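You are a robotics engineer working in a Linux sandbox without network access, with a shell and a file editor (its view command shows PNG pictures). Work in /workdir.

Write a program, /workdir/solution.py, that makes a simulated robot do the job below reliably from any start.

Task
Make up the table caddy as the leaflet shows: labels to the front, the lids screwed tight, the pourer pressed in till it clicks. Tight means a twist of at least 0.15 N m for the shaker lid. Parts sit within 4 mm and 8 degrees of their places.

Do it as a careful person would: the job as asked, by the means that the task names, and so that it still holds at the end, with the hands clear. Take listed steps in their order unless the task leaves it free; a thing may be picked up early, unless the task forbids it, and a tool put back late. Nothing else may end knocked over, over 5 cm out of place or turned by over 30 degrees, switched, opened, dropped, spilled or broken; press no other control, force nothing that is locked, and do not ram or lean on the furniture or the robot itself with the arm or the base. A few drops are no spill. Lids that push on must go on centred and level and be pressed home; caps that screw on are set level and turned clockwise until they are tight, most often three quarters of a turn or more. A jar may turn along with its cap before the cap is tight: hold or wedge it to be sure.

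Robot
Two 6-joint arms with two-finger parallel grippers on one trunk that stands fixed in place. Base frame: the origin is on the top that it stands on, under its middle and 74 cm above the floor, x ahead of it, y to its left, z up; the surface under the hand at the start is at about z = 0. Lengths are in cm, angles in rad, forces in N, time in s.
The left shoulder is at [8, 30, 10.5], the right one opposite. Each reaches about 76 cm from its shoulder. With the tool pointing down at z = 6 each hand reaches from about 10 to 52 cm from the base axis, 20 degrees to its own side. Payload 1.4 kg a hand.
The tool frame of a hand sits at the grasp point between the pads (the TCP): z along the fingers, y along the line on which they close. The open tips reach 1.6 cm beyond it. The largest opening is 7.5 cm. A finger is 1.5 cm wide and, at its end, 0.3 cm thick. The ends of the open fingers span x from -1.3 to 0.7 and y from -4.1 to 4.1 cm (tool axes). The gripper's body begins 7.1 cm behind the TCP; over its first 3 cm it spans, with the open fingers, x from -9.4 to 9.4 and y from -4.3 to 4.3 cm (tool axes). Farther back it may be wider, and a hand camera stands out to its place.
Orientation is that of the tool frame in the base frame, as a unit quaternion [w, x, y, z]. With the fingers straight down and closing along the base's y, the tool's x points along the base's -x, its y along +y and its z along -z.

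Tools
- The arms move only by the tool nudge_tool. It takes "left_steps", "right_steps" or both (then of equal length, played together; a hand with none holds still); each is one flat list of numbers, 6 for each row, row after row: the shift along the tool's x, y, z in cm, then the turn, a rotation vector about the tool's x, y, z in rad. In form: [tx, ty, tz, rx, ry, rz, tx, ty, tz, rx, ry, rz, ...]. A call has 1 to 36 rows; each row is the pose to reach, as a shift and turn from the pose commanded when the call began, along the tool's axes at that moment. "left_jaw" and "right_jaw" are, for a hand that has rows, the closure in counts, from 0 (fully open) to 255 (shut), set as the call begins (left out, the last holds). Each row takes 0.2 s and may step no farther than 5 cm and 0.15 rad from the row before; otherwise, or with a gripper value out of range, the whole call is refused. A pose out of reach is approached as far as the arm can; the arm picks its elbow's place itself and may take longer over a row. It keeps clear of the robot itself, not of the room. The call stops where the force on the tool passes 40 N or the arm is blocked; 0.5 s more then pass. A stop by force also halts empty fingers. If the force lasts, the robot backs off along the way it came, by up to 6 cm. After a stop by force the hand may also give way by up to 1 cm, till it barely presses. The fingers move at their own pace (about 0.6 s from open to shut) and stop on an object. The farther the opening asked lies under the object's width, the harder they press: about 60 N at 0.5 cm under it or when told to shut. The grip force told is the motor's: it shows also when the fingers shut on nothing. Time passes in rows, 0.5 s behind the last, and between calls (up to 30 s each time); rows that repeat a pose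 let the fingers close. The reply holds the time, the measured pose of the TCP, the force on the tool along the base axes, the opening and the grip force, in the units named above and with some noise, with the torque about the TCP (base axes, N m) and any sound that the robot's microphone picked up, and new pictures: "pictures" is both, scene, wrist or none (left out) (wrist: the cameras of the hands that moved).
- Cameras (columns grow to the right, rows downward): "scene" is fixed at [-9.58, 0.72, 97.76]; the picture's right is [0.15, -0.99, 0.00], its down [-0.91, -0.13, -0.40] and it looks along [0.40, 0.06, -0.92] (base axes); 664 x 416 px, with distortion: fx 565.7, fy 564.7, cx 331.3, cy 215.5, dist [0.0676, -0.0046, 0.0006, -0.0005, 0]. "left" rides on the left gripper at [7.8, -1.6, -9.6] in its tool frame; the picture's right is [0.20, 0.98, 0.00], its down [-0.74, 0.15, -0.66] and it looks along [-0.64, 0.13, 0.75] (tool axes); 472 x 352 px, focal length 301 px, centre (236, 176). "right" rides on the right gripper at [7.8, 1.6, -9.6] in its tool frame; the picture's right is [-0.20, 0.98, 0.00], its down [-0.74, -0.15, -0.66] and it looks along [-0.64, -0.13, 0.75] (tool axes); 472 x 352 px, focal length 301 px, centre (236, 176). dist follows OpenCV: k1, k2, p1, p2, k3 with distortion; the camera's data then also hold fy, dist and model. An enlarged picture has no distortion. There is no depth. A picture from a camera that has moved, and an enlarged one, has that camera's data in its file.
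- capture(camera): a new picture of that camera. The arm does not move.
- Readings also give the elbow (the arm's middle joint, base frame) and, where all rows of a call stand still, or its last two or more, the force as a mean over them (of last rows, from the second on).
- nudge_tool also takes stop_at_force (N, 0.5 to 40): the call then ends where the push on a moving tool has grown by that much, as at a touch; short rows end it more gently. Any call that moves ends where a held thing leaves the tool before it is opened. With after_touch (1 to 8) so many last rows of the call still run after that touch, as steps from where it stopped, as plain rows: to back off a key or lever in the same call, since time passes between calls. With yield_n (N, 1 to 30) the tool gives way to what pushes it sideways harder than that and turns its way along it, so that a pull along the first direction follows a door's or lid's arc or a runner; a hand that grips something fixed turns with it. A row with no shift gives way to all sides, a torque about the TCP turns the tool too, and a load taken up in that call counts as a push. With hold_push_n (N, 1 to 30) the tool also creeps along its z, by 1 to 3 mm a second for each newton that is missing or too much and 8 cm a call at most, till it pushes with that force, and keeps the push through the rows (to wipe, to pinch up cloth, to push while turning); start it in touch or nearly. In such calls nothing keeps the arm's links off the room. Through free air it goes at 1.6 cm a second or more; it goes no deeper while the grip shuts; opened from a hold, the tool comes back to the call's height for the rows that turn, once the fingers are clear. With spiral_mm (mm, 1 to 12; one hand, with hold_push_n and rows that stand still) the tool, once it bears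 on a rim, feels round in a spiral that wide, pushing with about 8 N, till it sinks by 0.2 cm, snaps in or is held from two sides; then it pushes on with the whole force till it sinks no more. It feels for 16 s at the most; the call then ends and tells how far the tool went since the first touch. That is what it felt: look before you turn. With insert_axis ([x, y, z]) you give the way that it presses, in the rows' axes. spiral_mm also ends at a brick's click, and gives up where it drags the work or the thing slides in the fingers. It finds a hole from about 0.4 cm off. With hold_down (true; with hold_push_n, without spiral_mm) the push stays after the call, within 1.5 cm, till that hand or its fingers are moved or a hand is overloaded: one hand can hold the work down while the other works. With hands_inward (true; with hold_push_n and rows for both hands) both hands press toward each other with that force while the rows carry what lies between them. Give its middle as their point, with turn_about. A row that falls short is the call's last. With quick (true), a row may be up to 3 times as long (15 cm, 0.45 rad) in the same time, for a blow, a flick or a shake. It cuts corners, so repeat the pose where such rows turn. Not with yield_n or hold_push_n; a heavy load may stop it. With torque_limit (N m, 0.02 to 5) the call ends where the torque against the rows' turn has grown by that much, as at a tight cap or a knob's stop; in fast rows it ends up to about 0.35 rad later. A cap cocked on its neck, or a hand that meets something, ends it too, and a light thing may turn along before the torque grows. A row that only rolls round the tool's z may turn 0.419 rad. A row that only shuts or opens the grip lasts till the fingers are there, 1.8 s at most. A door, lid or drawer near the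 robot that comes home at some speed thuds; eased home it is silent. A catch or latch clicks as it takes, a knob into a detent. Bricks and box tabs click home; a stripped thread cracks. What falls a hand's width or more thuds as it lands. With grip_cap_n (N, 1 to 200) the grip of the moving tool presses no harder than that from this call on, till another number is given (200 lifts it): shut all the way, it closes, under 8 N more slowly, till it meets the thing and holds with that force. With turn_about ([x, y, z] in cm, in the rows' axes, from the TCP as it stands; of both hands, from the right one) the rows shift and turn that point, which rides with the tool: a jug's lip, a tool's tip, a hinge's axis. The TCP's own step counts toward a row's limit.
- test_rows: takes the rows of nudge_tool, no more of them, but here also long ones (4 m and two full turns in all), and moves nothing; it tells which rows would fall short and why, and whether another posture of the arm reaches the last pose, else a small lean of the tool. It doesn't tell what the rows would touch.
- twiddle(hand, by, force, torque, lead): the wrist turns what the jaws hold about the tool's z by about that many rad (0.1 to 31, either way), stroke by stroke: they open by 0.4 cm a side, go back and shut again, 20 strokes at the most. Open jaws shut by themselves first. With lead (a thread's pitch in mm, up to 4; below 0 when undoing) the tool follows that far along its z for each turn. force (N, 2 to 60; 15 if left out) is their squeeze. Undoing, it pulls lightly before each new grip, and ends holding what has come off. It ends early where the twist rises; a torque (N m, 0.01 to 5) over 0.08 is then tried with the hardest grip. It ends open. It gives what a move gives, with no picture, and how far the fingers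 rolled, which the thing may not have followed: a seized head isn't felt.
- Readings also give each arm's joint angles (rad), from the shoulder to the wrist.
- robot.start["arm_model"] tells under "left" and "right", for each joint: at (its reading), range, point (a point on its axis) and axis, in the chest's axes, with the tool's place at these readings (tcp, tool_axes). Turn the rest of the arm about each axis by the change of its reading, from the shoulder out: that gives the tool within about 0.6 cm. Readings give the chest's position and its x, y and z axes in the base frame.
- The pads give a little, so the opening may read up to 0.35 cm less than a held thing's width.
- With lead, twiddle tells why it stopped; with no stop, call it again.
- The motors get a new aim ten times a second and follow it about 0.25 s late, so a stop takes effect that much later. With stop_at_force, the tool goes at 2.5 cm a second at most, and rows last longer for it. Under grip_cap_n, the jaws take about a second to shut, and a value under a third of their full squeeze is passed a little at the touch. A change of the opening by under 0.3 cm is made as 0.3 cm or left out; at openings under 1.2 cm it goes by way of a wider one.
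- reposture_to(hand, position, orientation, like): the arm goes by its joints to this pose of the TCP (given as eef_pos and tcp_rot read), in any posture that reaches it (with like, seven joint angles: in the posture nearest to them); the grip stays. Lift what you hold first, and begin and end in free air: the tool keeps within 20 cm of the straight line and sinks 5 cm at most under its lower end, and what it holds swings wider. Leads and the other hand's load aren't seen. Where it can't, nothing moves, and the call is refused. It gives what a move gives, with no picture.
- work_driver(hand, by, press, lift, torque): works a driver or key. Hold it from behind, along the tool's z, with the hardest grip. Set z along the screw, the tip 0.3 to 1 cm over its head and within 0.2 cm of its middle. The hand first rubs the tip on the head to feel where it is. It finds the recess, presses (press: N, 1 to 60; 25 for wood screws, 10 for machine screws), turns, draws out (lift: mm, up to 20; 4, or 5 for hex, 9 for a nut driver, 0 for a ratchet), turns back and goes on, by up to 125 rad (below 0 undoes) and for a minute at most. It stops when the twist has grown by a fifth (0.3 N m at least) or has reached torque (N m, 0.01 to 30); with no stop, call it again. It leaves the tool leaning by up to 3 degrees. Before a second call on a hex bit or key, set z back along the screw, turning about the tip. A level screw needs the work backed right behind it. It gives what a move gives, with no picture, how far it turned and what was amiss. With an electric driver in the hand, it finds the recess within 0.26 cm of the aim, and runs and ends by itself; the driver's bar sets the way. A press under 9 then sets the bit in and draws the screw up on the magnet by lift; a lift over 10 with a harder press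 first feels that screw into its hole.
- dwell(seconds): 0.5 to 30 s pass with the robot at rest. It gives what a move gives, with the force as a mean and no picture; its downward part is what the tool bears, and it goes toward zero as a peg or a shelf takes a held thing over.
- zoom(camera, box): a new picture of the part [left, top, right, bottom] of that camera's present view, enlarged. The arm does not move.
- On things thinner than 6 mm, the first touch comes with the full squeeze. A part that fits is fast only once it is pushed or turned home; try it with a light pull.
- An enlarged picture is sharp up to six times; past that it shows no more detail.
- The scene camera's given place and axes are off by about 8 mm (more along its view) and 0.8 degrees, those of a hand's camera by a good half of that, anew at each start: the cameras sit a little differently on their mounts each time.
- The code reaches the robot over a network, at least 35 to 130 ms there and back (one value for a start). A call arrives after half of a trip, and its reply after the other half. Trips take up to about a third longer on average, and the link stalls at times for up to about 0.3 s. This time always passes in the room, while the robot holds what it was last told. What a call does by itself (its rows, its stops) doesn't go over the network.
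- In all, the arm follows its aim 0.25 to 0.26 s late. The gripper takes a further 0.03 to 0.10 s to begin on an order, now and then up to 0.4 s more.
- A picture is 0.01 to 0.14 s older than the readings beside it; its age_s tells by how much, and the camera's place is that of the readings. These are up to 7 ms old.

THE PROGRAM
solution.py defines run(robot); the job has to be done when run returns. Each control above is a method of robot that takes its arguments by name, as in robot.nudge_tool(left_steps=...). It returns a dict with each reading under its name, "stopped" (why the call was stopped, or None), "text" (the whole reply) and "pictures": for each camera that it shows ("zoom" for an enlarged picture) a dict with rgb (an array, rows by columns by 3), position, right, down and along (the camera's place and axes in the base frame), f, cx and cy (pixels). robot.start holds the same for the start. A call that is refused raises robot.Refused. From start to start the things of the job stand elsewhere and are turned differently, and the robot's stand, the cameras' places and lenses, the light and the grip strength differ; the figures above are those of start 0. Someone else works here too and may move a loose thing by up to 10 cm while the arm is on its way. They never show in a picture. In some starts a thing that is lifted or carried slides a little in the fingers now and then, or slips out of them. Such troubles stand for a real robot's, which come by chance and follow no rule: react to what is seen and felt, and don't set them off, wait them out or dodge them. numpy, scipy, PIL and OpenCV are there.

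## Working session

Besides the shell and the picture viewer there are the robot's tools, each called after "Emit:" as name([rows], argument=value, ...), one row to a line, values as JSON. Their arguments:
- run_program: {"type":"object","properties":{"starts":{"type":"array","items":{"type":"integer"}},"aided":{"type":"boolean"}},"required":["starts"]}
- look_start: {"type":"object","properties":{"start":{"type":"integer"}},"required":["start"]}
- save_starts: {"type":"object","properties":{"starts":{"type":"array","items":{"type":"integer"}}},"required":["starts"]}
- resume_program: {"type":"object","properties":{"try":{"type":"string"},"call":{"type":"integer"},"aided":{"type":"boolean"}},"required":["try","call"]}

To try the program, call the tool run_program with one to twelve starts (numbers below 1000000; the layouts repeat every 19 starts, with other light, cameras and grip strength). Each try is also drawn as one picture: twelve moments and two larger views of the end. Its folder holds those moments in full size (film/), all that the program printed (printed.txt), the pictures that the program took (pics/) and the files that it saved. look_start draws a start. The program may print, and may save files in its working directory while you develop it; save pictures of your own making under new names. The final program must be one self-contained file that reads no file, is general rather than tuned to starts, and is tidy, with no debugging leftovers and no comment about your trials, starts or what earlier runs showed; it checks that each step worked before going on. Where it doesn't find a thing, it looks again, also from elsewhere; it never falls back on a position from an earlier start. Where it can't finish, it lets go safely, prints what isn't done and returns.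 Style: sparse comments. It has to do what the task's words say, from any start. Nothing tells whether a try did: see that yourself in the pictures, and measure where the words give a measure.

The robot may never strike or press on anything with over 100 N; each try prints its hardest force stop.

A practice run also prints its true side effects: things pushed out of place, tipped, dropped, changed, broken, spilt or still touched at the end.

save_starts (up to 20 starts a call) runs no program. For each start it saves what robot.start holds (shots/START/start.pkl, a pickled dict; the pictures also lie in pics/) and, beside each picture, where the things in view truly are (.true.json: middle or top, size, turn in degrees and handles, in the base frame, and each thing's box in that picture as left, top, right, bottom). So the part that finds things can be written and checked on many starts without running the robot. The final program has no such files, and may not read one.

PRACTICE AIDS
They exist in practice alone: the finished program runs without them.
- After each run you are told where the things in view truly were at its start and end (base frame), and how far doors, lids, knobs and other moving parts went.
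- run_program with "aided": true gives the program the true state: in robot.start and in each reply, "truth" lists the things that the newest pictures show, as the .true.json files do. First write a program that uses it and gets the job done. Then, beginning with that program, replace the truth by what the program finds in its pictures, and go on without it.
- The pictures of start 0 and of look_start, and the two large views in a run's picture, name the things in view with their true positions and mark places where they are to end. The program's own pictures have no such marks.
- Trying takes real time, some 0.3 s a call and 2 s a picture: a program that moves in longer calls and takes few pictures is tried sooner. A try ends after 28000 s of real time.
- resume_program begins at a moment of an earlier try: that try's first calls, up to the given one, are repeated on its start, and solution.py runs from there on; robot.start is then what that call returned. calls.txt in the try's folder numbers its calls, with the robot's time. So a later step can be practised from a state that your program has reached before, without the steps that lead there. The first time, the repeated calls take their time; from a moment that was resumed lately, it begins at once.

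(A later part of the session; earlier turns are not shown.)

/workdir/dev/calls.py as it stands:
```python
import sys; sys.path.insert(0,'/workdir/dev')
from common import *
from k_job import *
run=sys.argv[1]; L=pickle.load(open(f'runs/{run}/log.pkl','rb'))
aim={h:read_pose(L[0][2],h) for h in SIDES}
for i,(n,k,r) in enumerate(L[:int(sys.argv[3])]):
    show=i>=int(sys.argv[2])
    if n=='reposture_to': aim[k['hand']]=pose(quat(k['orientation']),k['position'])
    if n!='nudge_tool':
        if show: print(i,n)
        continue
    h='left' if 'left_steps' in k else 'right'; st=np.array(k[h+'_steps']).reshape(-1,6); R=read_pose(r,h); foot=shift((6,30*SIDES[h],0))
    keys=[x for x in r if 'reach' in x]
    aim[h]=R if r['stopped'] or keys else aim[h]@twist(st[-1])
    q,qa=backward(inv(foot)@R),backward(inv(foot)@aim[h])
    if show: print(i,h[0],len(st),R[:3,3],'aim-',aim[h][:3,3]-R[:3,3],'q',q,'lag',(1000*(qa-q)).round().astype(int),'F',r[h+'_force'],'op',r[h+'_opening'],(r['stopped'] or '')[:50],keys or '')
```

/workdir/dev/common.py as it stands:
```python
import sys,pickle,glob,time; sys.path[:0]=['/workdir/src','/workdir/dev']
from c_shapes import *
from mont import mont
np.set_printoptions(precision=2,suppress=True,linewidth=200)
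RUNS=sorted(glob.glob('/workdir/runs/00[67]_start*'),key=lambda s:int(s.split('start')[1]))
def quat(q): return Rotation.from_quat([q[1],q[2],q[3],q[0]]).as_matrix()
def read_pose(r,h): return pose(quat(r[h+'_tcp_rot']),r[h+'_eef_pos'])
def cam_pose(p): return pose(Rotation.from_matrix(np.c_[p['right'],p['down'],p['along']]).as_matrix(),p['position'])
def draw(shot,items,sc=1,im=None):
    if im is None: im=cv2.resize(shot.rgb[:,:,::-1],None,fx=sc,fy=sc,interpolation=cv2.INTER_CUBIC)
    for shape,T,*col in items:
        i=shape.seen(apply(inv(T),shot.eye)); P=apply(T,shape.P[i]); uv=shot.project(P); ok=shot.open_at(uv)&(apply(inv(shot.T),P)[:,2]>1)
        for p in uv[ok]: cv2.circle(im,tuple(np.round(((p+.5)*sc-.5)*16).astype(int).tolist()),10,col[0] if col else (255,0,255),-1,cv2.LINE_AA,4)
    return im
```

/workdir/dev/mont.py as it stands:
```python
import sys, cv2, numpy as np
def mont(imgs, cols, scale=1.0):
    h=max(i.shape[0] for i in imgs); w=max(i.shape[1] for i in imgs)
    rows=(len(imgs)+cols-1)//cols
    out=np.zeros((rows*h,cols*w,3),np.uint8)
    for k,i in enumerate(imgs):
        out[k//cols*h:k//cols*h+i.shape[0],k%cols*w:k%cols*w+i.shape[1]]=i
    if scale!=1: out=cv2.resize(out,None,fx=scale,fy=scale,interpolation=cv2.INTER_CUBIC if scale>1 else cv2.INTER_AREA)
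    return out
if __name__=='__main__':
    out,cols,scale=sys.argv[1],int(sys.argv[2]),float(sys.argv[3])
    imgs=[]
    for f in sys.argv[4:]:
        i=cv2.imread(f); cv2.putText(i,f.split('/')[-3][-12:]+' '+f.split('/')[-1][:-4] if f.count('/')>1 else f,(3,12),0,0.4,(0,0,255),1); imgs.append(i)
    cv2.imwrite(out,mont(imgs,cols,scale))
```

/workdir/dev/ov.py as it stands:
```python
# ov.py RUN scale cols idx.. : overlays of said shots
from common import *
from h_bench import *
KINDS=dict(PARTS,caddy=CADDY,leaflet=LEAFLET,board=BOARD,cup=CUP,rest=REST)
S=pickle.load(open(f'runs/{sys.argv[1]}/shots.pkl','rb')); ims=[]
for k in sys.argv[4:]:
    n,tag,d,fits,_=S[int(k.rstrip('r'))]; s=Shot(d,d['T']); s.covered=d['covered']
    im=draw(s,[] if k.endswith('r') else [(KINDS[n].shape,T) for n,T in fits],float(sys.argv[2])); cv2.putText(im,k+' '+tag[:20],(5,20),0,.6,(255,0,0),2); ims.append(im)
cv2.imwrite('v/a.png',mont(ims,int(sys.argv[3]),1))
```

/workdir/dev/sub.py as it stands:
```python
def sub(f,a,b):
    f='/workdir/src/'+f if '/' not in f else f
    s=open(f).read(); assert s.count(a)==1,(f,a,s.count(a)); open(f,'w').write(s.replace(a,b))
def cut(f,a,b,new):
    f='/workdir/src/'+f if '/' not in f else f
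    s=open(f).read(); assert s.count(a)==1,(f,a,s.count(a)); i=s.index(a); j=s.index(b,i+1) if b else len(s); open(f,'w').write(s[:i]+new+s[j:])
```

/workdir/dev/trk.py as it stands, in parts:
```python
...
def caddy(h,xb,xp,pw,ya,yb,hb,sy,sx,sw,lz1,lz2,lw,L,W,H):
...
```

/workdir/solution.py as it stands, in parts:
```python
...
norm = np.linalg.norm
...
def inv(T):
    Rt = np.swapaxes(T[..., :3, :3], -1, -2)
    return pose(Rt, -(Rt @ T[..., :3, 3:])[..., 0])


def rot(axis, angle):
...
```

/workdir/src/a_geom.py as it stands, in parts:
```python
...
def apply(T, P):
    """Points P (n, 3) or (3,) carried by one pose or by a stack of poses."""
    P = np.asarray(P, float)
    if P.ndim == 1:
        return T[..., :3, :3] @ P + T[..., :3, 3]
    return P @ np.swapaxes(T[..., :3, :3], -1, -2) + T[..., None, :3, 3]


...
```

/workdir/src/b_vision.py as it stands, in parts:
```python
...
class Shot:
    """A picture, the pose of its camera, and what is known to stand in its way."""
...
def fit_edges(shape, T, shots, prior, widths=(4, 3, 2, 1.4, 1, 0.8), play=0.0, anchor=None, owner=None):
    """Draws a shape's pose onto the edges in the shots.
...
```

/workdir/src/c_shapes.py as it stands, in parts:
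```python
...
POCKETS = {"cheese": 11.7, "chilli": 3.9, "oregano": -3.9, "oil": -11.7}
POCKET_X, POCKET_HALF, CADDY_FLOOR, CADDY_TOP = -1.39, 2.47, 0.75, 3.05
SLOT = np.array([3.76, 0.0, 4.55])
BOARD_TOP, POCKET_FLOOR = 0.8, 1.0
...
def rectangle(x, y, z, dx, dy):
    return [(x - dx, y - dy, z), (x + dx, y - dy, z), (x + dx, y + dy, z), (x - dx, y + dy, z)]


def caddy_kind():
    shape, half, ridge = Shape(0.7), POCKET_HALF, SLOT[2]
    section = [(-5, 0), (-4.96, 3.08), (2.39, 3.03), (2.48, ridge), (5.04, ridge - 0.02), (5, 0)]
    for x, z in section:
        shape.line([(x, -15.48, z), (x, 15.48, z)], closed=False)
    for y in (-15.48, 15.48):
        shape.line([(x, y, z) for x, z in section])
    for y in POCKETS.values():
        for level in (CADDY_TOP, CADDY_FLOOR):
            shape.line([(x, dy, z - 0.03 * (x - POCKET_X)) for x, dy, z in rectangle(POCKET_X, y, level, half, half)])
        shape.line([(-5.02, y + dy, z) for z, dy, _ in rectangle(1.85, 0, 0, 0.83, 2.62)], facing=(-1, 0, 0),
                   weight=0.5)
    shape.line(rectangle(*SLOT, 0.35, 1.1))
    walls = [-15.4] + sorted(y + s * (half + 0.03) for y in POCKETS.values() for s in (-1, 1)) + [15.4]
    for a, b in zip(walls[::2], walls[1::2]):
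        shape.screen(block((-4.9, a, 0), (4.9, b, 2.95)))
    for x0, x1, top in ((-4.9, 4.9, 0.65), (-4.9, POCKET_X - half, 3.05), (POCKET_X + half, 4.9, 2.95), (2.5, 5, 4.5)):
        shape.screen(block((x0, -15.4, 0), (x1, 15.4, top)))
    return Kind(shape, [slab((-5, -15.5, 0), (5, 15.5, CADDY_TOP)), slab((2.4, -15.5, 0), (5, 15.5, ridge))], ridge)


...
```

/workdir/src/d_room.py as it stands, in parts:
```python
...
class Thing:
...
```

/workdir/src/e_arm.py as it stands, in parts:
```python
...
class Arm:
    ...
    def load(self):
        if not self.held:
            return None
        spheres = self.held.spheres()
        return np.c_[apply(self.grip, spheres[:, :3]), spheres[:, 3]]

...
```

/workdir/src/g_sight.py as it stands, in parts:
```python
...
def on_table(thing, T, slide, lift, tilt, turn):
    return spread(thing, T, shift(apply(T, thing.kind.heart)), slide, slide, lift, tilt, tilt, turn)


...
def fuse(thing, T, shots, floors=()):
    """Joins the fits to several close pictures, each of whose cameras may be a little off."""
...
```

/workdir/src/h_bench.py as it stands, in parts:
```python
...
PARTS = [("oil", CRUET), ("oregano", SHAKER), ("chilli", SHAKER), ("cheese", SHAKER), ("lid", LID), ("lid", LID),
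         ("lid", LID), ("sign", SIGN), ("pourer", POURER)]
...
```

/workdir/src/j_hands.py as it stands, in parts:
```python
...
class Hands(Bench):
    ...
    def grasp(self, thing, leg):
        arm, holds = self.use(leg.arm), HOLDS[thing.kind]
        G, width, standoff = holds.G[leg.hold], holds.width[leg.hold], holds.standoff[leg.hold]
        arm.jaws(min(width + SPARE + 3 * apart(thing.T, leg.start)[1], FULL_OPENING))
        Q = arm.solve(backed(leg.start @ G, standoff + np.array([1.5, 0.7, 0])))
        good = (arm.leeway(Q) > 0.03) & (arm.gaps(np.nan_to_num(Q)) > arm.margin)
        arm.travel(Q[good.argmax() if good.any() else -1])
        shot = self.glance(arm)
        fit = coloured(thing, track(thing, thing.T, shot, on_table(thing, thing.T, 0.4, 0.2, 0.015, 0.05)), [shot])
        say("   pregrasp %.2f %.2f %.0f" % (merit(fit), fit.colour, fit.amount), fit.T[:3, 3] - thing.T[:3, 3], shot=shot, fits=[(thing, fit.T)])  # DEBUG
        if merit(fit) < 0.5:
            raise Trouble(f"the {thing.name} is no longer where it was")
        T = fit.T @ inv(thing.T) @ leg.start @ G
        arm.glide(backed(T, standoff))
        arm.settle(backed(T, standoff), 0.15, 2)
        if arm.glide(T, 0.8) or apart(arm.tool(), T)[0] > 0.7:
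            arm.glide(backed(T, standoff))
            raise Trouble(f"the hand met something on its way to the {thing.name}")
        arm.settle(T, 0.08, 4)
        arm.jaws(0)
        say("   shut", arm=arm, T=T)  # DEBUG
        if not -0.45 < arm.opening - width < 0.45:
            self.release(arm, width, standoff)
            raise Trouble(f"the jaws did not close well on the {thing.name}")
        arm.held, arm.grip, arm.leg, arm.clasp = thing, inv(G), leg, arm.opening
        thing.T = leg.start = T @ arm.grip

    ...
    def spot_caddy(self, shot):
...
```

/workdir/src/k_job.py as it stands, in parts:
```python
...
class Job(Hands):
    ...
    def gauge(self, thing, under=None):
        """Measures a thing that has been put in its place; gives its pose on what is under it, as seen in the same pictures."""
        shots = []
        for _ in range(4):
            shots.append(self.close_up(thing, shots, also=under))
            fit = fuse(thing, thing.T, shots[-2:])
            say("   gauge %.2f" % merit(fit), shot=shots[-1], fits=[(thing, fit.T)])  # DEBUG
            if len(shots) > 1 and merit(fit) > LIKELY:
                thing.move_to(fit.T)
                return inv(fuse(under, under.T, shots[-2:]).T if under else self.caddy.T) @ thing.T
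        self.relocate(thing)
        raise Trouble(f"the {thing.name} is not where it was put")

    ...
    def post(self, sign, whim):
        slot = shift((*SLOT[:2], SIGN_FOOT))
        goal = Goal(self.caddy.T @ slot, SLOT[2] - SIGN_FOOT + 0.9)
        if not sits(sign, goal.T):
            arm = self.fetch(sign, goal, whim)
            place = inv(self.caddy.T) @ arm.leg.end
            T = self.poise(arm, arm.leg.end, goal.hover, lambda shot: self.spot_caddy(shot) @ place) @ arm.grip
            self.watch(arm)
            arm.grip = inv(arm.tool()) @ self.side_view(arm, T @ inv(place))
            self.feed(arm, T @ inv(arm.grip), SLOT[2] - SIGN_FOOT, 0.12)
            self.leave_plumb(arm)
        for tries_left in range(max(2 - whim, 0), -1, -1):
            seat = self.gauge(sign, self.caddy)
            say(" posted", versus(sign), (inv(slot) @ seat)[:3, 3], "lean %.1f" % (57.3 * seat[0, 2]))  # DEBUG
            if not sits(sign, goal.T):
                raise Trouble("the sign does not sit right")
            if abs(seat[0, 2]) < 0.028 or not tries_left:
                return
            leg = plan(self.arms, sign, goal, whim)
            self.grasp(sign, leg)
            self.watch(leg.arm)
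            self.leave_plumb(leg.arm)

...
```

```bash
cd /workdir; export OMP_NUM_THREADS=1; awk '$1>=541 && $1<=596' runs/028_start36/lines.txt | cut -c1-150; python dev/calls.py 028_start36 566 576 | cut -c1-220; for r in 28 35; do grep "side\|over\|gauge" runs/028_start$r/lines.txt | awk '$1>600' | head -14 | cut -c1-190; done; python dev/ov.py 028_start36 1.2 3 96r 96 98 102r 103 104
```

```text
542    over F [1.1, -1.6, 0.5] Mz -0.02 op 2.32 err [-0.01 -0.02 -0.04] 0.2
543    lower F [-0.6, 0.4, 0.3] Mz -0.02 op 2.32 err [ 0.01 -0.1   0.03] 0.3
544    lower F [-0.3, -0.9, 0.7] Mz -0.03 op 2.32 err [-0.04  0.05  0.01] 0.5
545    lower F [1.3, -0.5, 0.8] Mz -0.01 op 2.32 err [-0.04  0.08  0.21] 0.6
546    lower F [0.1, 0.2, 0.5] Mz 0.0 op 2.32 err [ 0.04 -0.05 -0.03] 0.5
547    lower F [0.2, 1.0, 1.0] Mz 0.02 op 2.32 err [-0.   -0.07 -0.02] 0.2
548    lower F [-0.1, -0.3, 0.5] Mz 0.02 op 2.32 err [ 0.09 -0.02  0.36] 0.4
549    lower F [-0.5, 1.4, 2.8] Mz 0.05 op 2.32 err [ 0.05 -0.09  0.7 ] 1.4
550    press F [-0.1, 0.2, 2.6] Mz -0.02 op 2.32 err [ 0.05 -0.04 -0.38] 1.5
551    press F [0.8, -0.5, 1.7] Mz -0.01 op 2.32 err [ 0.02 -0.05 -0.37] 0.9
552    press F [-1.3, 1.9, 2.3] Mz 0.03 op 2.32 err [ 0.03 -0.07 -0.43] 0.6
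553    press F [-0.7, -0.3, 3.4] Mz -0.02 op 2.32 err [ 0.03 -0.04 -0.46] 0.5
554    press F [-1.2, 0.8, 4.8] Mz 0.04 op 2.32 err [ 0.02 -0.09 -0.5 ] 0.8
555    press F [-1.0, 1.0, 3.7] Mz 0.01 op 2.32 err [ 0.05 -0.02 -0.54] 0.9
556    press F [-1.3, 1.9, 4.5] Mz 0.02 op 2.32 err [ 0.08 -0.05 -0.57] 1.1
557    press F [-0.2, 1.2, 4.8] Mz 0.02 op 2.32 err [ 0.04 -0.07 -0.56] 1.0
558    press F [-2.0, 1.5, 5.3] Mz 0.02 op 2.32 err [ 0.02 -0.08 -0.61] 0.8
559    press F [-0.9, 1.6, 5.7] Mz 0.06 op 2.32 err [ 0.02 -0.09 -0.63] 0.8
560    press F [-0.9, 0.3, 5.7] Mz 0.04 op 2.32 err [ 0.01 -0.08 -0.64] 0.7
561    press F [0.6, -0.9, 7.2] Mz 0.04 op 2.32 err [ 0.04 -0.04 -0.66] 0.5
562    press F [-1.0, 0.8, 8.1] Mz 0.03 op 2.32 err [ 0.04 -0.08 -0.7 ] 0.6
563    press F [-0.3, 0.6, 7.7] Mz 0.01 op 2.32 err [-0.02 -0.09 -0.74] 1.1
564    press F [-1.6, 2.1, 9.2] Mz 0.01 op 2.32 err [ 0.01 -0.07 -0.79] 1.0
565    press F [-3.0, 1.4, 8.4] Mz 0.02 op 2.32 err [ 0.08 -0.02 -0.83] 0.6
566    press F [-0.4, -0.6, 8.8] Mz 0.03 op 2.32 err [ 0.01 -0.06 -0.82] 0.8
567    press F [-1.9, 2.7, 9.2] Mz -0.03 op 2.32 err [ 0.03 -0.06 -0.9 ] 0.8
568    press F [-1.8, 1.5, 8.3] Mz 0.03 op 2.32 err [-0.01 -0.06 -0.95] 0.7
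569    press F [-3.5, 1.6, 9.8] Mz -0.03 op 2.32 err [ 0.   -0.06 -1.01] 0.9
570    press F [-2.1, 2.1, 9.9] Mz 0.0 op 2.32 err [ 0.02 -0.04 -1.05] 0.6
571   ! stopped in row 2 (left hand): the arm was blocked; the commanded pose is now the measured one
571    press F [0.9, 0.0, 0.8] Mz 0.03 op 2.32 err [ 0.12 -0.15  0.09] 3.1
572    press F [0.1, -0.7, 0.2] Mz -0.02 op 2.32 err [ 0.04 -0.04 -0.33] 0.3
573    press F [-0.5, 0.0, 1.8] Mz 0.04 op 2.32 err [ 0.01 -0.13 -0.39] 0.5
574    press F [0.4, -0.4, 2.3] Mz -0.01 op 2.32 err [ 0.02 -0.12 -0.41] 1.0
575    press F [0.7, -1.3, 2.7] Mz 0.01 op 2.32 err [ 0.02 -0.12 -0.44] 0.9
576    press F [1.1, -1.2, 3.7] Mz 0.02 op 2.32 err [ 0.01 -0.06 -0.46] 0.9
577    press F [-0.6, -1.0, 3.6] Mz -0.02 op 2.32 err [ 0.02 -0.04 -0.49] 1.0
578    press F [0.1, -0.3, 3.8] Mz -0.02 op 2.32 err [ 0.03 -0.03 -0.5 ] 0.9
579    press F [0.4, -2.1, 4.8] Mz 0.0 op 2.32 err [ 0.03 -0.02 -0.49] 0.8
580    press F [1.1, -1.0, 4.6] Mz -0.01 op 2.32 err [-0.   -0.01 -0.53] 0.5
581    press F [1.0, -0.5, 5.4] Mz 0.01 op 2.32 err [ 0.04 -0.04 -0.58] 0.7
582    press F [1.2, 0.2, 4.4] Mz -0.04 op 2.32 err [-0.08 -0.12 -0.58] 1.0
583    press F [-0.3, 0.4, 6.4] Mz 0.0 op 2.32 err [ 0.   -0.09 -0.63] 1.0
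584    press F [-0.8, 0.9, 6.7] Mz -0.05 op 2.32 err [ 0.02 -0.08 -0.67] 0.8
585    press F [0.7, 0.9, 6.3] Mz -0.03 op 2.32 err [-0.   -0.09 -0.7 ] 0.9
586    press F [0.2, 1.3, 6.9] Mz -0.01 op 2.32 err [ 0.05 -0.05 -0.73] 0.9
587    press F [-0.1, -0.2, 6.2] Mz -0.05 op 2.32 err [ 0.05 -0.05 -0.75] 0.7
588    press F [-0.7, -0.3, 8.4] Mz -0.01 op 2.32 err [-0.01 -0.06 -0.8 ] 0.6
589    press F [0.2, -0.7, 7.5] Mz -0.05 op 2.32 err [ 0.02 -0.03 -0.84] 0.8
593  lag [-0.09  0.02 -0.05  0.03  0.09  0.03] 1.0062475742323171 0.04986143469274622
596    gauge 0.71 #83 pourer d[ 0.31 -0.   -0.06] t1/0 y0
566 l 2 [ 34.45 -12.9   15.77] aim- [-0.99  1.83 -8.99] q [-1.07  0.29  0.73 -2.68  0.27 -0.  ] lag [  2  58  43 193  -6  -1] F [-0.4, -0.6, 8.8] op 2.32  
567 l 2 [ 34.48 -12.9   15.69] aim- [-1.06  2.   -9.38] q [-1.07  0.3   0.73 -2.69  0.27 -0.  ] lag [  2  59  44 207  -3  -2] F [-1.9, 2.7, 9.2] op 2.32  
568 l 2 [ 34.38 -12.93  15.63] aim- [-1.04  2.19 -9.79] q [-1.07  0.3   0.73 -2.69  0.27 -0.01] lag [  3  62  45 218  -3   0] F [-1.8, 1.5, 8.3] op 2.32  
569 l 2 [ 34.47 -12.88  15.57] aim- [ -1.16   2.32 -10.19] q [-1.07  0.3   0.73 -2.69  0.27 -0.  ] lag [  1  64  45 233   2   0] F [-3.5, 1.6, 9.8] op 2.32  
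570 l 2 [ 34.44 -12.9   15.53] aim- [ -1.16   2.54 -10.61] q [-1.07  0.3   0.73 -2.68  0.27 -0.  ] lag [  3  69  47 237   3  -2] F [-2.1, 2.1, 9.9] op 2.32  
571 l 2 [ 34.53 -12.94  16.69] aim- [0. 0. 0.] q [-1.07  0.3   0.73 -2.73  0.27 -0.01] lag [0 0 0 0 0 0] F [0.9, 0.0, 0.8] op 2.32 stopped in row 2 (left hand): the arm was blocked; 
572 l 2 [ 34.46 -12.92  16.27] aim- [-0.01  0.04  0.1 ] q [-1.07  0.27  0.72 -2.64  0.27 -0.  ] lag [ 1 -6 -1 10 -2  0] F [0.1, -0.7, 0.2] op 2.32  
573 l 2 [ 34.54 -12.94  16.21] aim- [-0.16  0.09 -0.43] q [-1.07  0.27  0.71 -2.63  0.27  0.01] lag [ -2   5  11 -11   0  -8] F [-0.5, 0.0, 1.8] op 2.32  
574 l 2 [ 34.42 -12.98  16.18] aim- [-0.12  0.26 -0.99] q [-1.07  0.28  0.72 -2.67  0.27  0.  ] lag [ -1   7  15  -1   2 -13] F [0.4, -0.4, 2.3] op 2.32  
575 l 2 [ 34.5  -12.92  16.15] aim- [-0.22  0.32 -1.46] q [-1.07  0.28  0.72 -2.67  0.27 -0.  ] lag [ -3   8  18  12   4 -15] F [0.7, -1.3, 2.7] op 2.32  
615    side -0.9 0.61 85 [0.37 0.01 0.03] F [0.3, 0.8, -0.6] Mz 0.03 op 5.5 #100 sign d[ 0.16  0.01 -0.21] t1/3 y-0 faced
620    over F [-0.4, 0.1, -0.3] Mz 0.02 op 5.5 err [0.02 0.02 0.03] 0.1
634    side -1.4 0.53 77 [-0.08  0.01  0.04] F [-0.6, 0.4, 1.2] Mz -0.05 op 5.5 #102 sign d[ 0.06 -0.08 -0.21] t1/3 y-0 faced
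639    side 0.5 0.52 78 [-0.08  0.01  0.01] F [-1.2, 3.6, 2.2] Mz 0.02 op 5.5 #104 sign d[ 0.13 -0.08 -0.23] t1/1 y-0 faced
644    side -0.5 0.52 77 [-0.05  0.01  0.02] F [-0.4, -1.1, -0.2] Mz 0.07 op 5.5 #106 sign d[ 0.04 -0.09 -0.27] t1/2 y-0 faced
649    side 0.4 0.51 78 [-0.05  0.01  0.02] F [-0.4, 0.4, 0.3] Mz 0.0 op 5.5 #108 sign d[ 0.1  -0.02 -0.24] t1/1 y-0 faced
659    gauge 0.93 #109 sign d[-0.05  0.   -0.18] t2/3 y-1 faced
662    gauge 0.99 #110 sign d[-0.02 -0.03 -0.18] t2/3 y-0 faced
662   colour_scores:1187 < coloured:1217 < fuse:1253 < gauge:1933 < post:2062
670    gauge 0.91 #112 sign d[-0.01  0.05 -0.17] t2/3 y-0 faced
673    gauge 0.98 #113 sign d[ 0.02 -0.02 -0.21] t2/3 y-0 faced
673   colour_scores:1187 < coloured:1217 < fuse:1253 < gauge:1933 < post:2062
681    gauge 0.91 #115 sign d[ 0.05  0.16 -0.15] t2/3 y-0 faced
684    gauge 0.98 #116 sign d[ 0.03  0.05 -0.17] t2/3 y-0 faced
627    over F [1.2, -2.9, -2.2] Mz -0.02 op 4.55 err [-0.03 -0.02 -0.02] 0.2
637    over F [-0.1, 0.0, -2.7] Mz 0.01 op 4.55 err [ 0.    0.06 -0.14] 0.3
680    over F [0.5, -0.4, -0.4] Mz 0.01 op 2.34 err [ 0.05 -0.01 -0.01] 0.1
701    gauge 0.74 #108 pourer d[ 0.15 -0.03 -0.06] t1/0 y0
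704    gauge 0.75 #109 pourer d[ 0.21  0.03 -0.12] t1/0 y0
731    side -0.5 0.62 103 [ 0.36 -0.02 -0.02] F [-1.1, -1.1, -1.1] Mz 0.01 op 5.48 #119 BAD sign d[ 0.33 -0.04 -0.31] t1/2 y-1 faced
737    over F [-0.4, -2.2, -1.6] Mz 0.02 op 5.48 err [-0.02 -0.03  0.01] 0.3
751    side -0.3 0.59 77 [-0.11  0.01  0.01] F [-1.5, -4.3, -1.8] Mz 0.02 op 5.48 #121 BAD sign d[ 0.32 -0.08 -0.33] t0/2 y-1 faced
754    side 0.1 0.60 79 [-0.05  0.01  0.04] F [-0.7, -1.0, 0.5] Mz -0.04 op 5.48 #123 BAD sign d[ 0.29 -0.08 -0.31] t0/1 y-1 faced
761    gauge 0.86 #124 sign d[ 0.09 -0.02 -0.15] t2/3 y-0 faced
763    gauge 0.92 #125 sign d[ 0.12 -0.02 -0.16] t2/3 y0 faced
763   colour_scores:1187 < coloured:1217 < fuse:1253 < gauge:1933 < post:2062
769    gauge 0.86 #127 sign d[ 0.06 -0.02 -0.11] t2/3 y-0 faced
771    gauge 0.91 #128 sign d[ 0.08 -0.02 -0.12] t2/3 y0 faced
```

View /workdir/v/a.png

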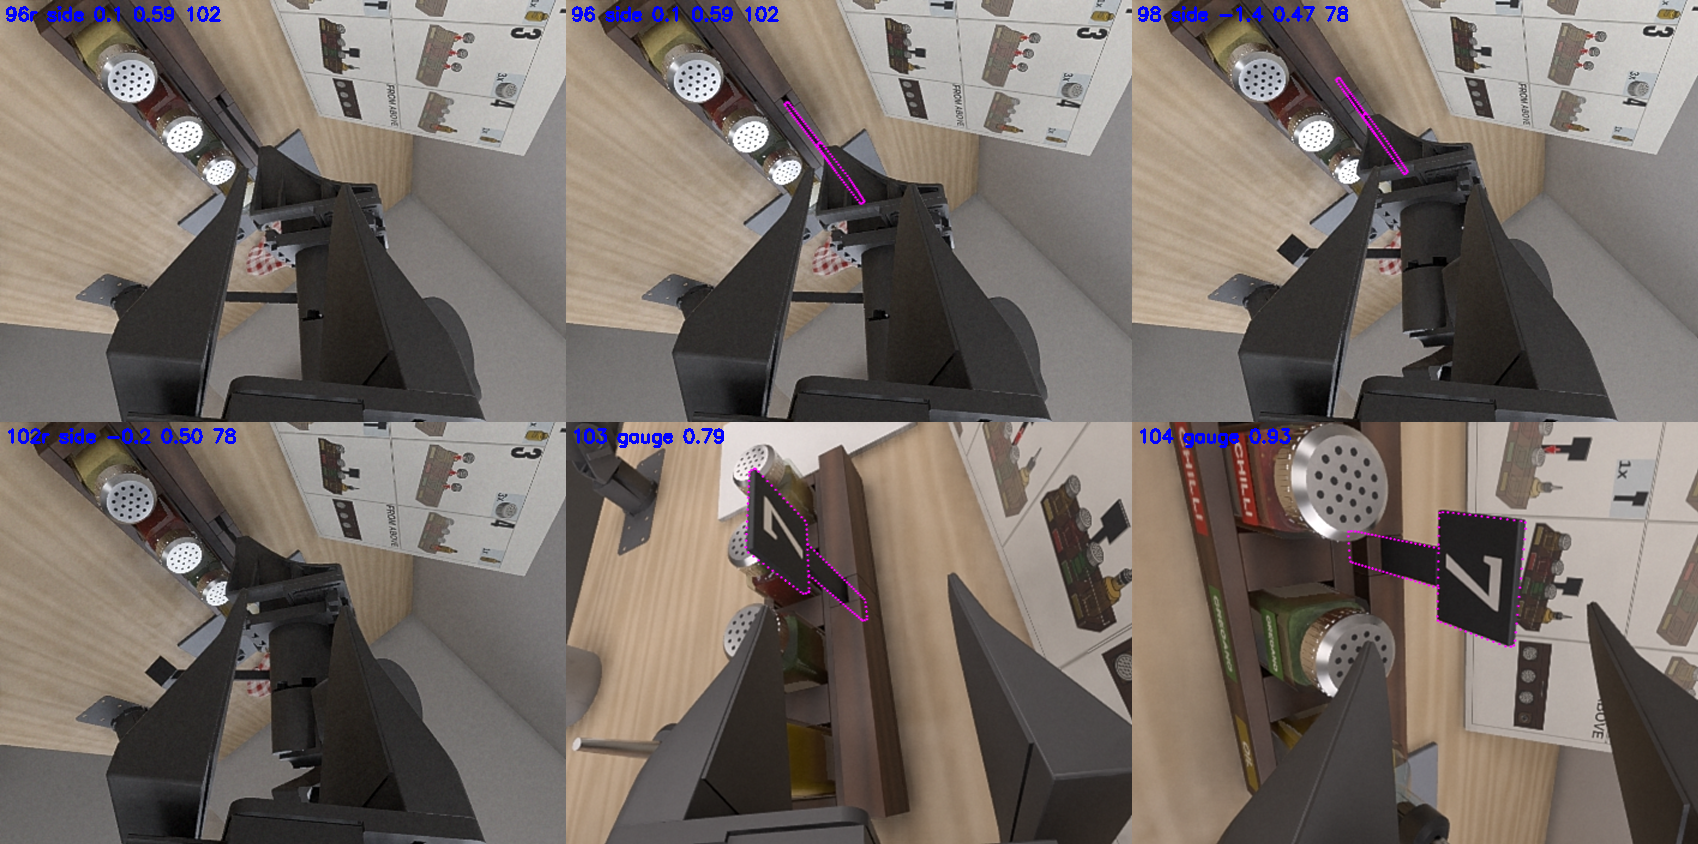

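```bash
cd /workdir; export OMP_NUM_THREADS=1; cat > dev/fin.py <<'EOF'
from common import *
for d in sorted(sum((glob.glob('runs/'+p+'*') for p in sys.argv[1:]),[])):
    try: L=pickle.load(open(d+'/log.pkl','rb'))
    except Exception: continue
    last={}
    for n,k,r in L:
        for t in r.get('truth') or []:
            if 'size' in t: last[t['name']]=t
    if 'table caddy' not in last: continue
    c,s=last['table caddy'],last['table number sign']
    R=rot(2,np.radians(c['yaw']+90)); print(d[5:],R.T@(np.array(s['centre'])-np.array(c['centre'])*(1,1,0)),s['tilt'],s['yaw'],s['size'],c['centre'],c['yaw'])
print(s)
EOF
python dev/fin.py 02
```

```text
020_start4 [ -3.9 -28.9   8.4] 0 -94.0 [5.6, 0.5, 14.2] [32.7, 8.0, 2.5] -90.0
021_start4 [ 3.4 -0.1  8.1] 3 -90.0 [5.6, 0.5, 14.2] [32.7, 8.0, 2.5] -90.0
022_start20 [ -2.  -27.7   8.4] 0 -90.0 [5.6, 0.5, 14.2] [37.7, -2.0, 2.5] -90.0
022_start21 [ -3.9 -28.2   8.4] 4 -90.0 [5.6, 0.5, 14.2] [37.7, 18.0, 2.5] -90.0
023_start20 [3.4 0.  8.1] 3 -90.0 [5.6, 0.5, 14.2] [37.7, -2.0, 2.5] -90.0
023_start22 [3.4 0.1 8.1] 3 -90.0 [5.6, 0.5, 14.2] [32.7, 8.0, 2.5] -90.0
023_start24 [ -1.1 -27.3   8.4] 3 -87.0 [5.6, 0.5, 14.2] [37.7, -2.0, 2.5] -90.0
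023_start26 [3.4 0.  8.1] 3 -90.0 [5.6, 0.5, 14.2] [37.7, -2.0, 2.5] -90.0
024_start21 [ -2.96 -28.37   8.4 ] 0 -88.0 [5.6, 0.5, 14.2] [40.1, 17.8, 2.5] -97.0
024_start24 [ -1.6 -27.2   8.4] 0 -87.0 [5.6, 0.5, 14.2] [37.7, -2.0, 2.5] -90.0
024_start30 [3.5 0.  8.1] 2 -90.0 [5.6, 0.5, 14.2] [37.7, -2.0, 2.5] -90.0
024_start31 [3.7 0.  8.1] 0 -90.0 [5.6, 0.5, 14.2] [37.7, 3.0, 2.5] -90.0
025_start21 [ -4.  -28.    8.4] 0 -88.0 [5.6, 0.5, 14.2] [37.7, 18.0, 2.5] -90.0
027_start25 [ -6.  -30.6   1.5] 93 -133.0 [5.6, 0.5, 14.2] [32.7, -2.0, 2.5] -90.0
027_start27 [ 3.8 -0.1  8.1] 0 -90.0 [5.6, 0.5, 14.2] [37.7, 8.0, 2.5] -90.0
027_start29 [ 3.4 -0.1  8.1] 3 -90.0 [5.6, 0.5, 14.2] [37.7, 3.0, 2.5] -90.0
027_start32 [ 3.8 -0.1  8.1] 0 -90.0 [5.6, 0.5, 14.2] [37.7, 18.0, 2.5] -90.0
027_start34 [ -5.6 -29.1   8.4] 0 -91.0 [5.6, 0.5, 14.2] [37.7, -12.0, 2.5] -90.0
028_start28 [3.4 0.  8.1] 3 -90.0 [5.6, 0.5, 14.2] [37.7, 8.0, 2.5] -90.0
028_start33 [ -1.5 -28.    8.4] 0 -90.0 [5.6, 0.5, 14.2] [37.7, 18.0, 2.5] -90.0
028_start35 [3.5 0.1 8.1] 3 -90.0 [5.6, 0.5, 14.2] [37.7, 13.0, 2.5] -90.0
028_start36 [3.5 0.1 8.1] 2 -90.0 [5.6, 0.5, 14.2] [37.7, -2.0, 2.5] -90.0
{'name': 'table number sign', 'centre': [41.2, -1.9, 8.1], 'size': [5.6, 0.5, 14.2], 'yaw': -90.0, 'tilt': 2, 'foot_top_z': [1.0, 15.2]}
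```

```bash
cd /workdir; export OMP_NUM_THREADS=1; cat > dev/bias.py <<'EOF'
from common import *
from k_job import *
KINDS=dict(PARTS)
out=[]
for d in sorted(glob.glob('runs/02[3-8]*'))[int(sys.argv[1])::2]:
    try: S=pickle.load(open(d+'/shots.pkl','rb'))
    except Exception: continue
    for i,(n,tag,p,fits,truth) in enumerate(S):
        if not fits or tag.split()[0] not in('measure','pregrasp','gauge') or fits[0][0] not in KINDS: continue
        name,T=fits[0]; kind=KINDS[name]; th=Thing(name,kind,T)
        if not truth: continue
        t=min(truth,key=lambda t:norm(th.middle-t['centre'])+9*(name not in t['name']))
        if norm(th.middle-t['centre'])>.7 or t['tilt']!=0 or name=='lid': continue
        shot=Shot(p,p['T']); shot.covered=p['covered']
        f=fit_edges(kind.shape,T,[shot],on_table(th,T,.3,.3,.05,.05),(3,2,1.4,1,1))
        out.append((d[5:],i,tag.split()[0],name,p['side'],f.T[:3,2],apply(f.T,kind.middle)-t['centre'],np.array(t['centre']),shot.eye,f.support,f.info))
pickle.dump(out,open('v/bias%s.pkl'%sys.argv[1],'wb'))
EOF
python dev/bias.py 0 & python dev/bias.py 1; wait; cat > dev/bias2.py <<'EOF'
from common import *
o=sum((pickle.load(open(f'v/bias{k}.pkl','rb')) for k in(0,1)),[])
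def rep(lab,s):
    if len(s)<4: return
    L=np.array([a[5][:2] for a in s])*57.3; D=np.array([a[6] for a in s])
    print(lab.ljust(22),len(s),'lean',np.median(L,0),'sd',L.std(0),'d',np.median(D,0),'sd',D.std(0))
for n in('cheese','chilli','oregano','oil','sign','pourer'):
    for tag in('measure','pregrasp','gauge'): rep(n+' '+tag,[a for a in o if a[3]==n and a[2]==tag])
for sd in('left','right'): rep(sd,[a for a in o if a[4]==sd])
for x0,x1 in((15,28),(28,34),(34,39),(39,44),(44,60)): rep('x %d-%d'%(x0,x1),[a for a in o if x0<a[7][0]<=x1])
for r in sorted({a[0] for a in o}): rep(r,[a for a in o if a[0]==r])
for k,(lo,hi) in enumerate(((-180,-135),(-135,-90),(-90,-45),(-45,0),(0,45),(45,90),(90,135),(135,180))): rep('from %d'%lo,[a for a in o if lo<57.3*np.arctan2(*(a[8]-a[7])[1::-1])<=hi])
EOF
python dev/bias2.py
```

```text
cheese measure         80 lean [0.73 0.04] sd [0.5  0.58] d [ 0.01  0.03 -0.07] sd [0.11 0.1  0.1 ]
cheese pregrasp        18 lean [0.83 0.06] sd [0.22 0.27] d [ 0.02  0.03 -0.18] sd [0.1  0.08 0.14]
chilli measure         80 lean [0.85 0.07] sd [0.44 0.39] d [-0.02  0.   -0.04] sd [0.1  0.1  0.12]
chilli pregrasp        18 lean [0.94 0.08] sd [0.43 0.21] d [-0.02 -0.02 -0.17] sd [0.09 0.1  0.17]
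oregano measure        116 lean [ 0.72 -0.08] sd [0.38 0.53] d [ 0.1  -0.02 -0.04] sd [0.09 0.12 0.11]
oregano pregrasp       22 lean [0.78 0.01] sd [0.24 0.22] d [ 0.09 -0.02 -0.19] sd [0.07 0.08 0.12]
oil measure            84 lean [ 0.96 -0.01] sd [0.51 0.48] d [0.04 0.03 0.04] sd [0.14 0.15 0.13]
oil pregrasp           16 lean [0.97 0.23] sd [0.52 0.54] d [ 0.08 -0.04  0.02] sd [0.1  0.14 0.18]
sign measure           24 lean [0.81 0.  ] sd [0.69 0.4 ] d [ 0.    0.03 -0.02] sd [0.12 0.13 0.08]
sign pregrasp          11 lean [0.71 0.1 ] sd [0.41 0.26] d [ 0.01  0.01 -0.12] sd [0.12 0.12 0.07]
sign gauge             6 lean [0.56 0.12] sd [0.25 0.13] d [-0.02  0.01 -0.12] sd [0.12 0.09 0.11]
pourer measure         20 lean [ 1.17 -0.04] sd [0.26 0.28] d [ 0.02 -0.02  0.01] sd [0.11 0.1  0.07]
pourer pregrasp        13 lean [1.05 0.28] sd [0.46 0.34] d [ 0.12 -0.02 -0.18] sd [0.13 0.1  0.09]
pourer gauge           30 lean [1.11 0.15] sd [0.36 0.33] d [ 0.21 -0.02 -0.15] sd [0.11 0.09 0.08]
left                   270 lean [0.77 0.01] sd [0.48 0.52] d [ 0.01 -0.   -0.05] sd [0.12 0.12 0.14]
right                  268 lean [0.92 0.05] sd [0.44 0.41] d [ 0.07  0.01 -0.05] sd [0.12 0.12 0.12]
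x 15-28                90 lean [ 0.78 -0.09] sd [0.37 0.62] d [ 0.08 -0.1   0.07] sd [0.1  0.1  0.11]
x 28-34                66 lean [ 0.91 -0.01] sd [0.6  0.34] d [-0.01 -0.   -0.02] sd [0.13 0.12 0.12]
x 34-39                216 lean [0.84 0.06] sd [0.49 0.38] d [ 0.04  0.02 -0.05] sd [0.13 0.11 0.1 ]
x 39-44                80 lean [0.86 0.07] sd [0.35 0.26] d [ 0.03 -0.   -0.1 ] sd [0.11 0.1  0.1 ]
x 44-60                86 lean [ 0.82 -0.01] sd [0.46 0.64] d [ 0.07  0.06 -0.18] sd [0.12 0.1  0.11]
023_start20            30 lean [1.05 0.09] sd [0.39 0.56] d [ 0.01  0.01 -0.05] sd [0.1  0.1  0.15]
023_start22            32 lean [0.89 0.08] sd [0.72 0.35] d [-0.07  0.   -0.01] sd [0.11 0.1  0.16]
023_start24            27 lean [ 0.71 -0.01] sd [0.33 0.23] d [ 0.14  0.11 -0.13] sd [0.1  0.05 0.1 ]
023_start26            30 lean [1.06 0.1 ] sd [0.42 0.41] d [ 0.08  0.06 -0.07] sd [0.14 0.07 0.13]
024_start21            26 lean [0.61 0.17] sd [0.53 0.27] d [-0.02 -0.   -0.12] sd [0.13 0.1  0.12]
024_start24            22 lean [ 0.74 -0.04] sd [0.27 0.23] d [ 0.08  0.11 -0.13] sd [0.07 0.06 0.1 ]
024_start30            28 lean [0.9  0.02] sd [0.39 0.42] d [-0.06 -0.09 -0.01] sd [0.09 0.11 0.14]
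024_start31            30 lean [0.86 0.01] sd [0.27 0.35] d [ 0.11 -0.02 -0.08] sd [0.09 0.08 0.1 ]
027_start25            26 lean [0.76 0.01] sd [0.35 0.31] d [ 0.06 -0.08 -0.01] sd [0.09 0.11 0.12]
027_start27            36 lean [0.62 0.04] sd [0.33 0.29] d [-0.06 -0.07 -0.03] sd [0.12 0.12 0.12]
027_start29            32 lean [1.19 0.09] sd [0.48 0.53] d [ 0.07 -0.05 -0.04] sd [0.11 0.1  0.16]
027_start32            38 lean [ 0.79 -0.  ] sd [0.63 0.76] d [ 0.06  0.09 -0.07] sd [0.12 0.07 0.15]
027_start34            16 lean [1.13 0.2 ] sd [0.93 0.71] d [-0.05  0.15 -0.05] sd [0.09 0.09 0.14]
028_start28            32 lean [0.86 0.12] sd [0.37 0.45] d [-0.02 -0.02 -0.01] sd [0.09 0.08 0.11]
028_start33            56 lean [ 0.61 -0.38] sd [0.2  0.49] d [ 0.1  -0.13  0.04] sd [0.1  0.09 0.11]
028_start35            44 lean [0.77 0.01] sd [0.35 0.42] d [ 0.09 -0.01 -0.07] sd [0.08 0.09 0.11]
028_start36            33 lean [ 1.06 -0.08] sd [0.34 0.33] d [ 0.06  0.07 -0.06] sd [0.12 0.11 0.11]
from -180              96 lean [0.94 0.04] sd [0.55 0.23] d [ 0.04  0.01 -0.05] sd [0.12 0.09 0.12]
from -135              106 lean [0.86 0.12] sd [0.39 0.52] d [ 0.04  0.01 -0.07] sd [0.13 0.12 0.12]
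from -90               44 lean [0.82 0.1 ] sd [0.45 0.45] d [ 0.06 -0.01 -0.05] sd [0.12 0.12 0.14]
from -45               9 lean [ 0.91 -0.13] sd [0.8  0.58] d [ 0.08 -0.   -0.03] sd [0.07 0.09 0.17]
from 45                32 lean [ 0.83 -0.01] sd [0.5  0.91] d [ 0.03 -0.01 -0.02] sd [0.11 0.13 0.18]
from 90                131 lean [ 0.77 -0.13] sd [0.41 0.5 ] d [ 0.07 -0.02 -0.04] sd [0.12 0.14 0.13]
from 135               117 lean [0.87 0.05] sd [0.49 0.28] d [ 0.01  0.02 -0.05] sd [0.13 0.1  0.13]
```

```bash
cd /workdir; ls runs/028_start35/pics | head -8; ls runs/028_start35/pics | wc -l; cat runs/028_start35/pics/$(ls runs/028_start35/pics | grep json | sed -n 5p); head -12 runs/028_start35/calls.txt | cut -c1-150; grep -n "snap wake" runs/028_start35/lines.txt; df -h /workdir | tail -1; du -sh runs
```

```text
000_left.json
000_left.png
000_right.json
000_right.png
000_scene.json
000_scene.png
010_left.json
010_left.png
322
{"position": [14.09, 41.2, 39.96], "right": [0.6235, 0.1575, 0.7658], "down": [-0.4992, -0.6737, 0.545], "along": [0.6017, -0.722, -0.3414], "f": 300.9, "cx": 236.0, "cy": 176.0, "age_s": 0.019}1 2.7 s nudge_tool
2 4.5 s nudge_tool
3 6.8 s nudge_tool
4 8.6 s nudge_tool
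5 11.6 s nudge_tool
6 14.6 s nudge_tool
7 19.4 s nudge_tool
8 19.5 s capture
9 20.5 s capture
10 27.2 s nudge_tool
11 27.2 s capture
12 30.5 s nudge_tool
13:snap wake call 71 MB 739
/dev/vda        252G  5.9G   76G   8% /
4.0G	runs
```

```bash
cd /workdir; cat > /tmp/e.py <<'EOF'
import sys; sys.path.insert(0,'dev')
from sub import *
sub('c_shapes.py','''POCKET_X, POCKET_HALF, CADDY_FLOOR, CADDY_TOP = -1.39, 2.47, 0.75, 3.05
SLOT = np.array([3.76, 0.0, 4.55])''','''POCKET_X, POCKET_HALF, CADDY_FLOOR, CADDY_TOP = -1.42, 2.47, 0.73, 3.03
SLOT = np.array([3.7, 0.0, 4.6])''')
sub('c_shapes.py','section = [(-5, 0), (-4.96, 3.08), (2.39, 3.03), (2.48, ridge), (5.04, ridge - 0.02), (5, 0)]','section = [(-5, -0.07), (-5, 3.0), (2.35, 3.06), (2.41, ridge), (4.97, ridge), (5, 0.07)]')
sub('c_shapes.py','z - 0.03 * (x - POCKET_X)','z - 0.015 * (x - POCKET_X)')
sub('c_shapes.py','[(-5.02, y + dy, z) for z, dy, _ in rectangle(1.85, 0, 0, 0.83, 2.62)]','[(-5.05, y + dy, z) for z, dy, _ in rectangle(1.78, 0, 0, 0.83, 2.62)]')
sub('c_shapes.py','(-4.9, POCKET_X - half, 3.05), (POCKET_X + half, 4.9, 2.95), (2.5, 5, 4.5))','(-4.95, POCKET_X - half, 3.0), (POCKET_X + half, 4.9, 2.97), (2.45, 4.95, 4.55))')
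# the sign against the caddy
sub('k_job.py','return inv(fuse(under, under.T, shots[-2:]).T if under else self.caddy.T) @ thing.T','return inv(fuse(under, under.T, shots[-2:]).T if under else self.spot_caddy(shots[-1])) @ thing.T')
sub('k_job.py','seat = self.gauge(sign, self.caddy)','seat = self.gauge(sign)')
EOF
python /tmp/e.py; grep -n "def spot_caddy" -A10 src/j_hands.py | head -3; python - <<'EOF'
import sys; sys.path.insert(0,'dev')
from common import *
for r in ('028_start36','028_start28','027_start32','027_start27'):
    L=pickle.load(open(f'runs/{r}/log.pkl','rb'))
    i=[k for k,(n,a,b) in enumerate(L) if 'snap' in str(b.get('heard'))][0]
    print(r,i,L[i][2]['left_joint angles'],L[i][2]['right_joint angles'])
EOF
grep -h "leg pourer.*final" runs/02[3-8]*/lines.txt | cut -c1-120
```

```text
156:    def spot_caddy(self, shot):
157-        fit = track(self.caddy, self.caddy.T, shot, spread(self.caddy, self.caddy.T, self.caddy.T, 0.3, 0.3, 0.15, 0.006, 0.006, 0.015))
158-        say("   caddy %.2f %.0f" % (fit.support, fit.amount), untwist(inv(self.caddy.T) @ fit.T) * (1, 1, 1, 57, 57, 57), shot=shot, fits=[(self.caddy, fit.T)])  # DEBUG
028_start36 622 [-0.897, -0.546, 0.0, 1.614, 1.328, 1.574, 0.0] [0.86, 0.068, 0.0, 1.817, 1.124, 2.066, -1.792]
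028_start28 582 [-0.894, -0.546, 0.0, 1.616, 1.321, 1.58, 0.003] [0.717, 0.361, 0.0, 1.267, 1.171, 1.52, -0.012]
027_start32 645 [0.276, 0.023, 0.0, 2.649, -1.155, 0.581, 0.042] [-0.906, -0.546, 0.0, 1.618, 1.325, 1.569, -0.007]
027_start27 552 [-0.901, -0.541, 0.0, 1.623, 1.312, 1.564, 0.0] [0.712, 0.377, 0.0, 1.25, 1.211, 1.531, 0.003]
633  leg pourer d[-0.05  0.06  0.  ] t0/0 y0 right tilt -15 w2.5 cost 2.9 final
549  leg pourer d[-0.11  0.1   0.  ] t0/0 y0 right tilt -15 w2.5 cost 3.2 final
536  leg pourer d[0.24 0.08 0.  ] t0/0 y0 right tilt -15 w2.5 cost 3.0 final
528  leg pourer d[ 0.02 -0.12  0.03] t90/90 y0 left tilt -90 w2.5 cost 4.5 final
580  leg pourer d[ 0.1  -0.1   0.03] t90/90 y0 left tilt -90 w2.5 cost 4.9 final
639  leg pourer d[ 0.06 -0.09  0.03] t90/90 y0 right tilt 60 w2.5 cost 6.0 final
677  leg pourer d[ 0.03 -0.08  0.03] t90/90 y0 left tilt -90 w2.5 cost 4.7 final
723  leg pourer d[ 0.1  -0.09  0.03] t90/90 y0 left tilt -90 w2.5 cost 5.7 final
774  leg pourer d[ 0.07 -0.11  0.03] t90/90 y0 right tilt 60 w2.5 cost 7.5 final
587  leg pourer d[ 0.   -0.18  0.  ] t0/0 y0 right tilt -15 w2.5 cost 2.9 final
592  leg pourer d[ 0.11 -0.04  0.  ] t0/0 y0 right tilt -15 w2.5 cost 2.9 final
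618  leg pourer d[ 0.08 -0.14  0.  ] t0/0 y0 right tilt -15 w2.5 cost 2.8 final
519  leg pourer d[ 0.08 -0.12  0.  ] t0/0 y0 right tilt -15 w2.5 cost 3.6 final
786  leg pourer d[ 0.06 -0.05  0.  ] t0/0 y0 right tilt -15 w2.5 cost 3.1 final
584  leg pourer d[0.01 0.08 0.03] t90/90 y0 left tilt -90 w2.5 cost 4.6 final
550  leg pourer d[-0.08  0.02  0.  ] t0/0 y0 right tilt -15 w2.5 cost 3.5 final
659  leg pourer d[-0.01  0.    0.  ] t0/0 y0 left tilt -30 w2.5 cost 3.6 final
521  leg pourer d[0.09 0.07 0.03] t90/90 y0 left tilt -90 w2.5 cost 4.4 final
```

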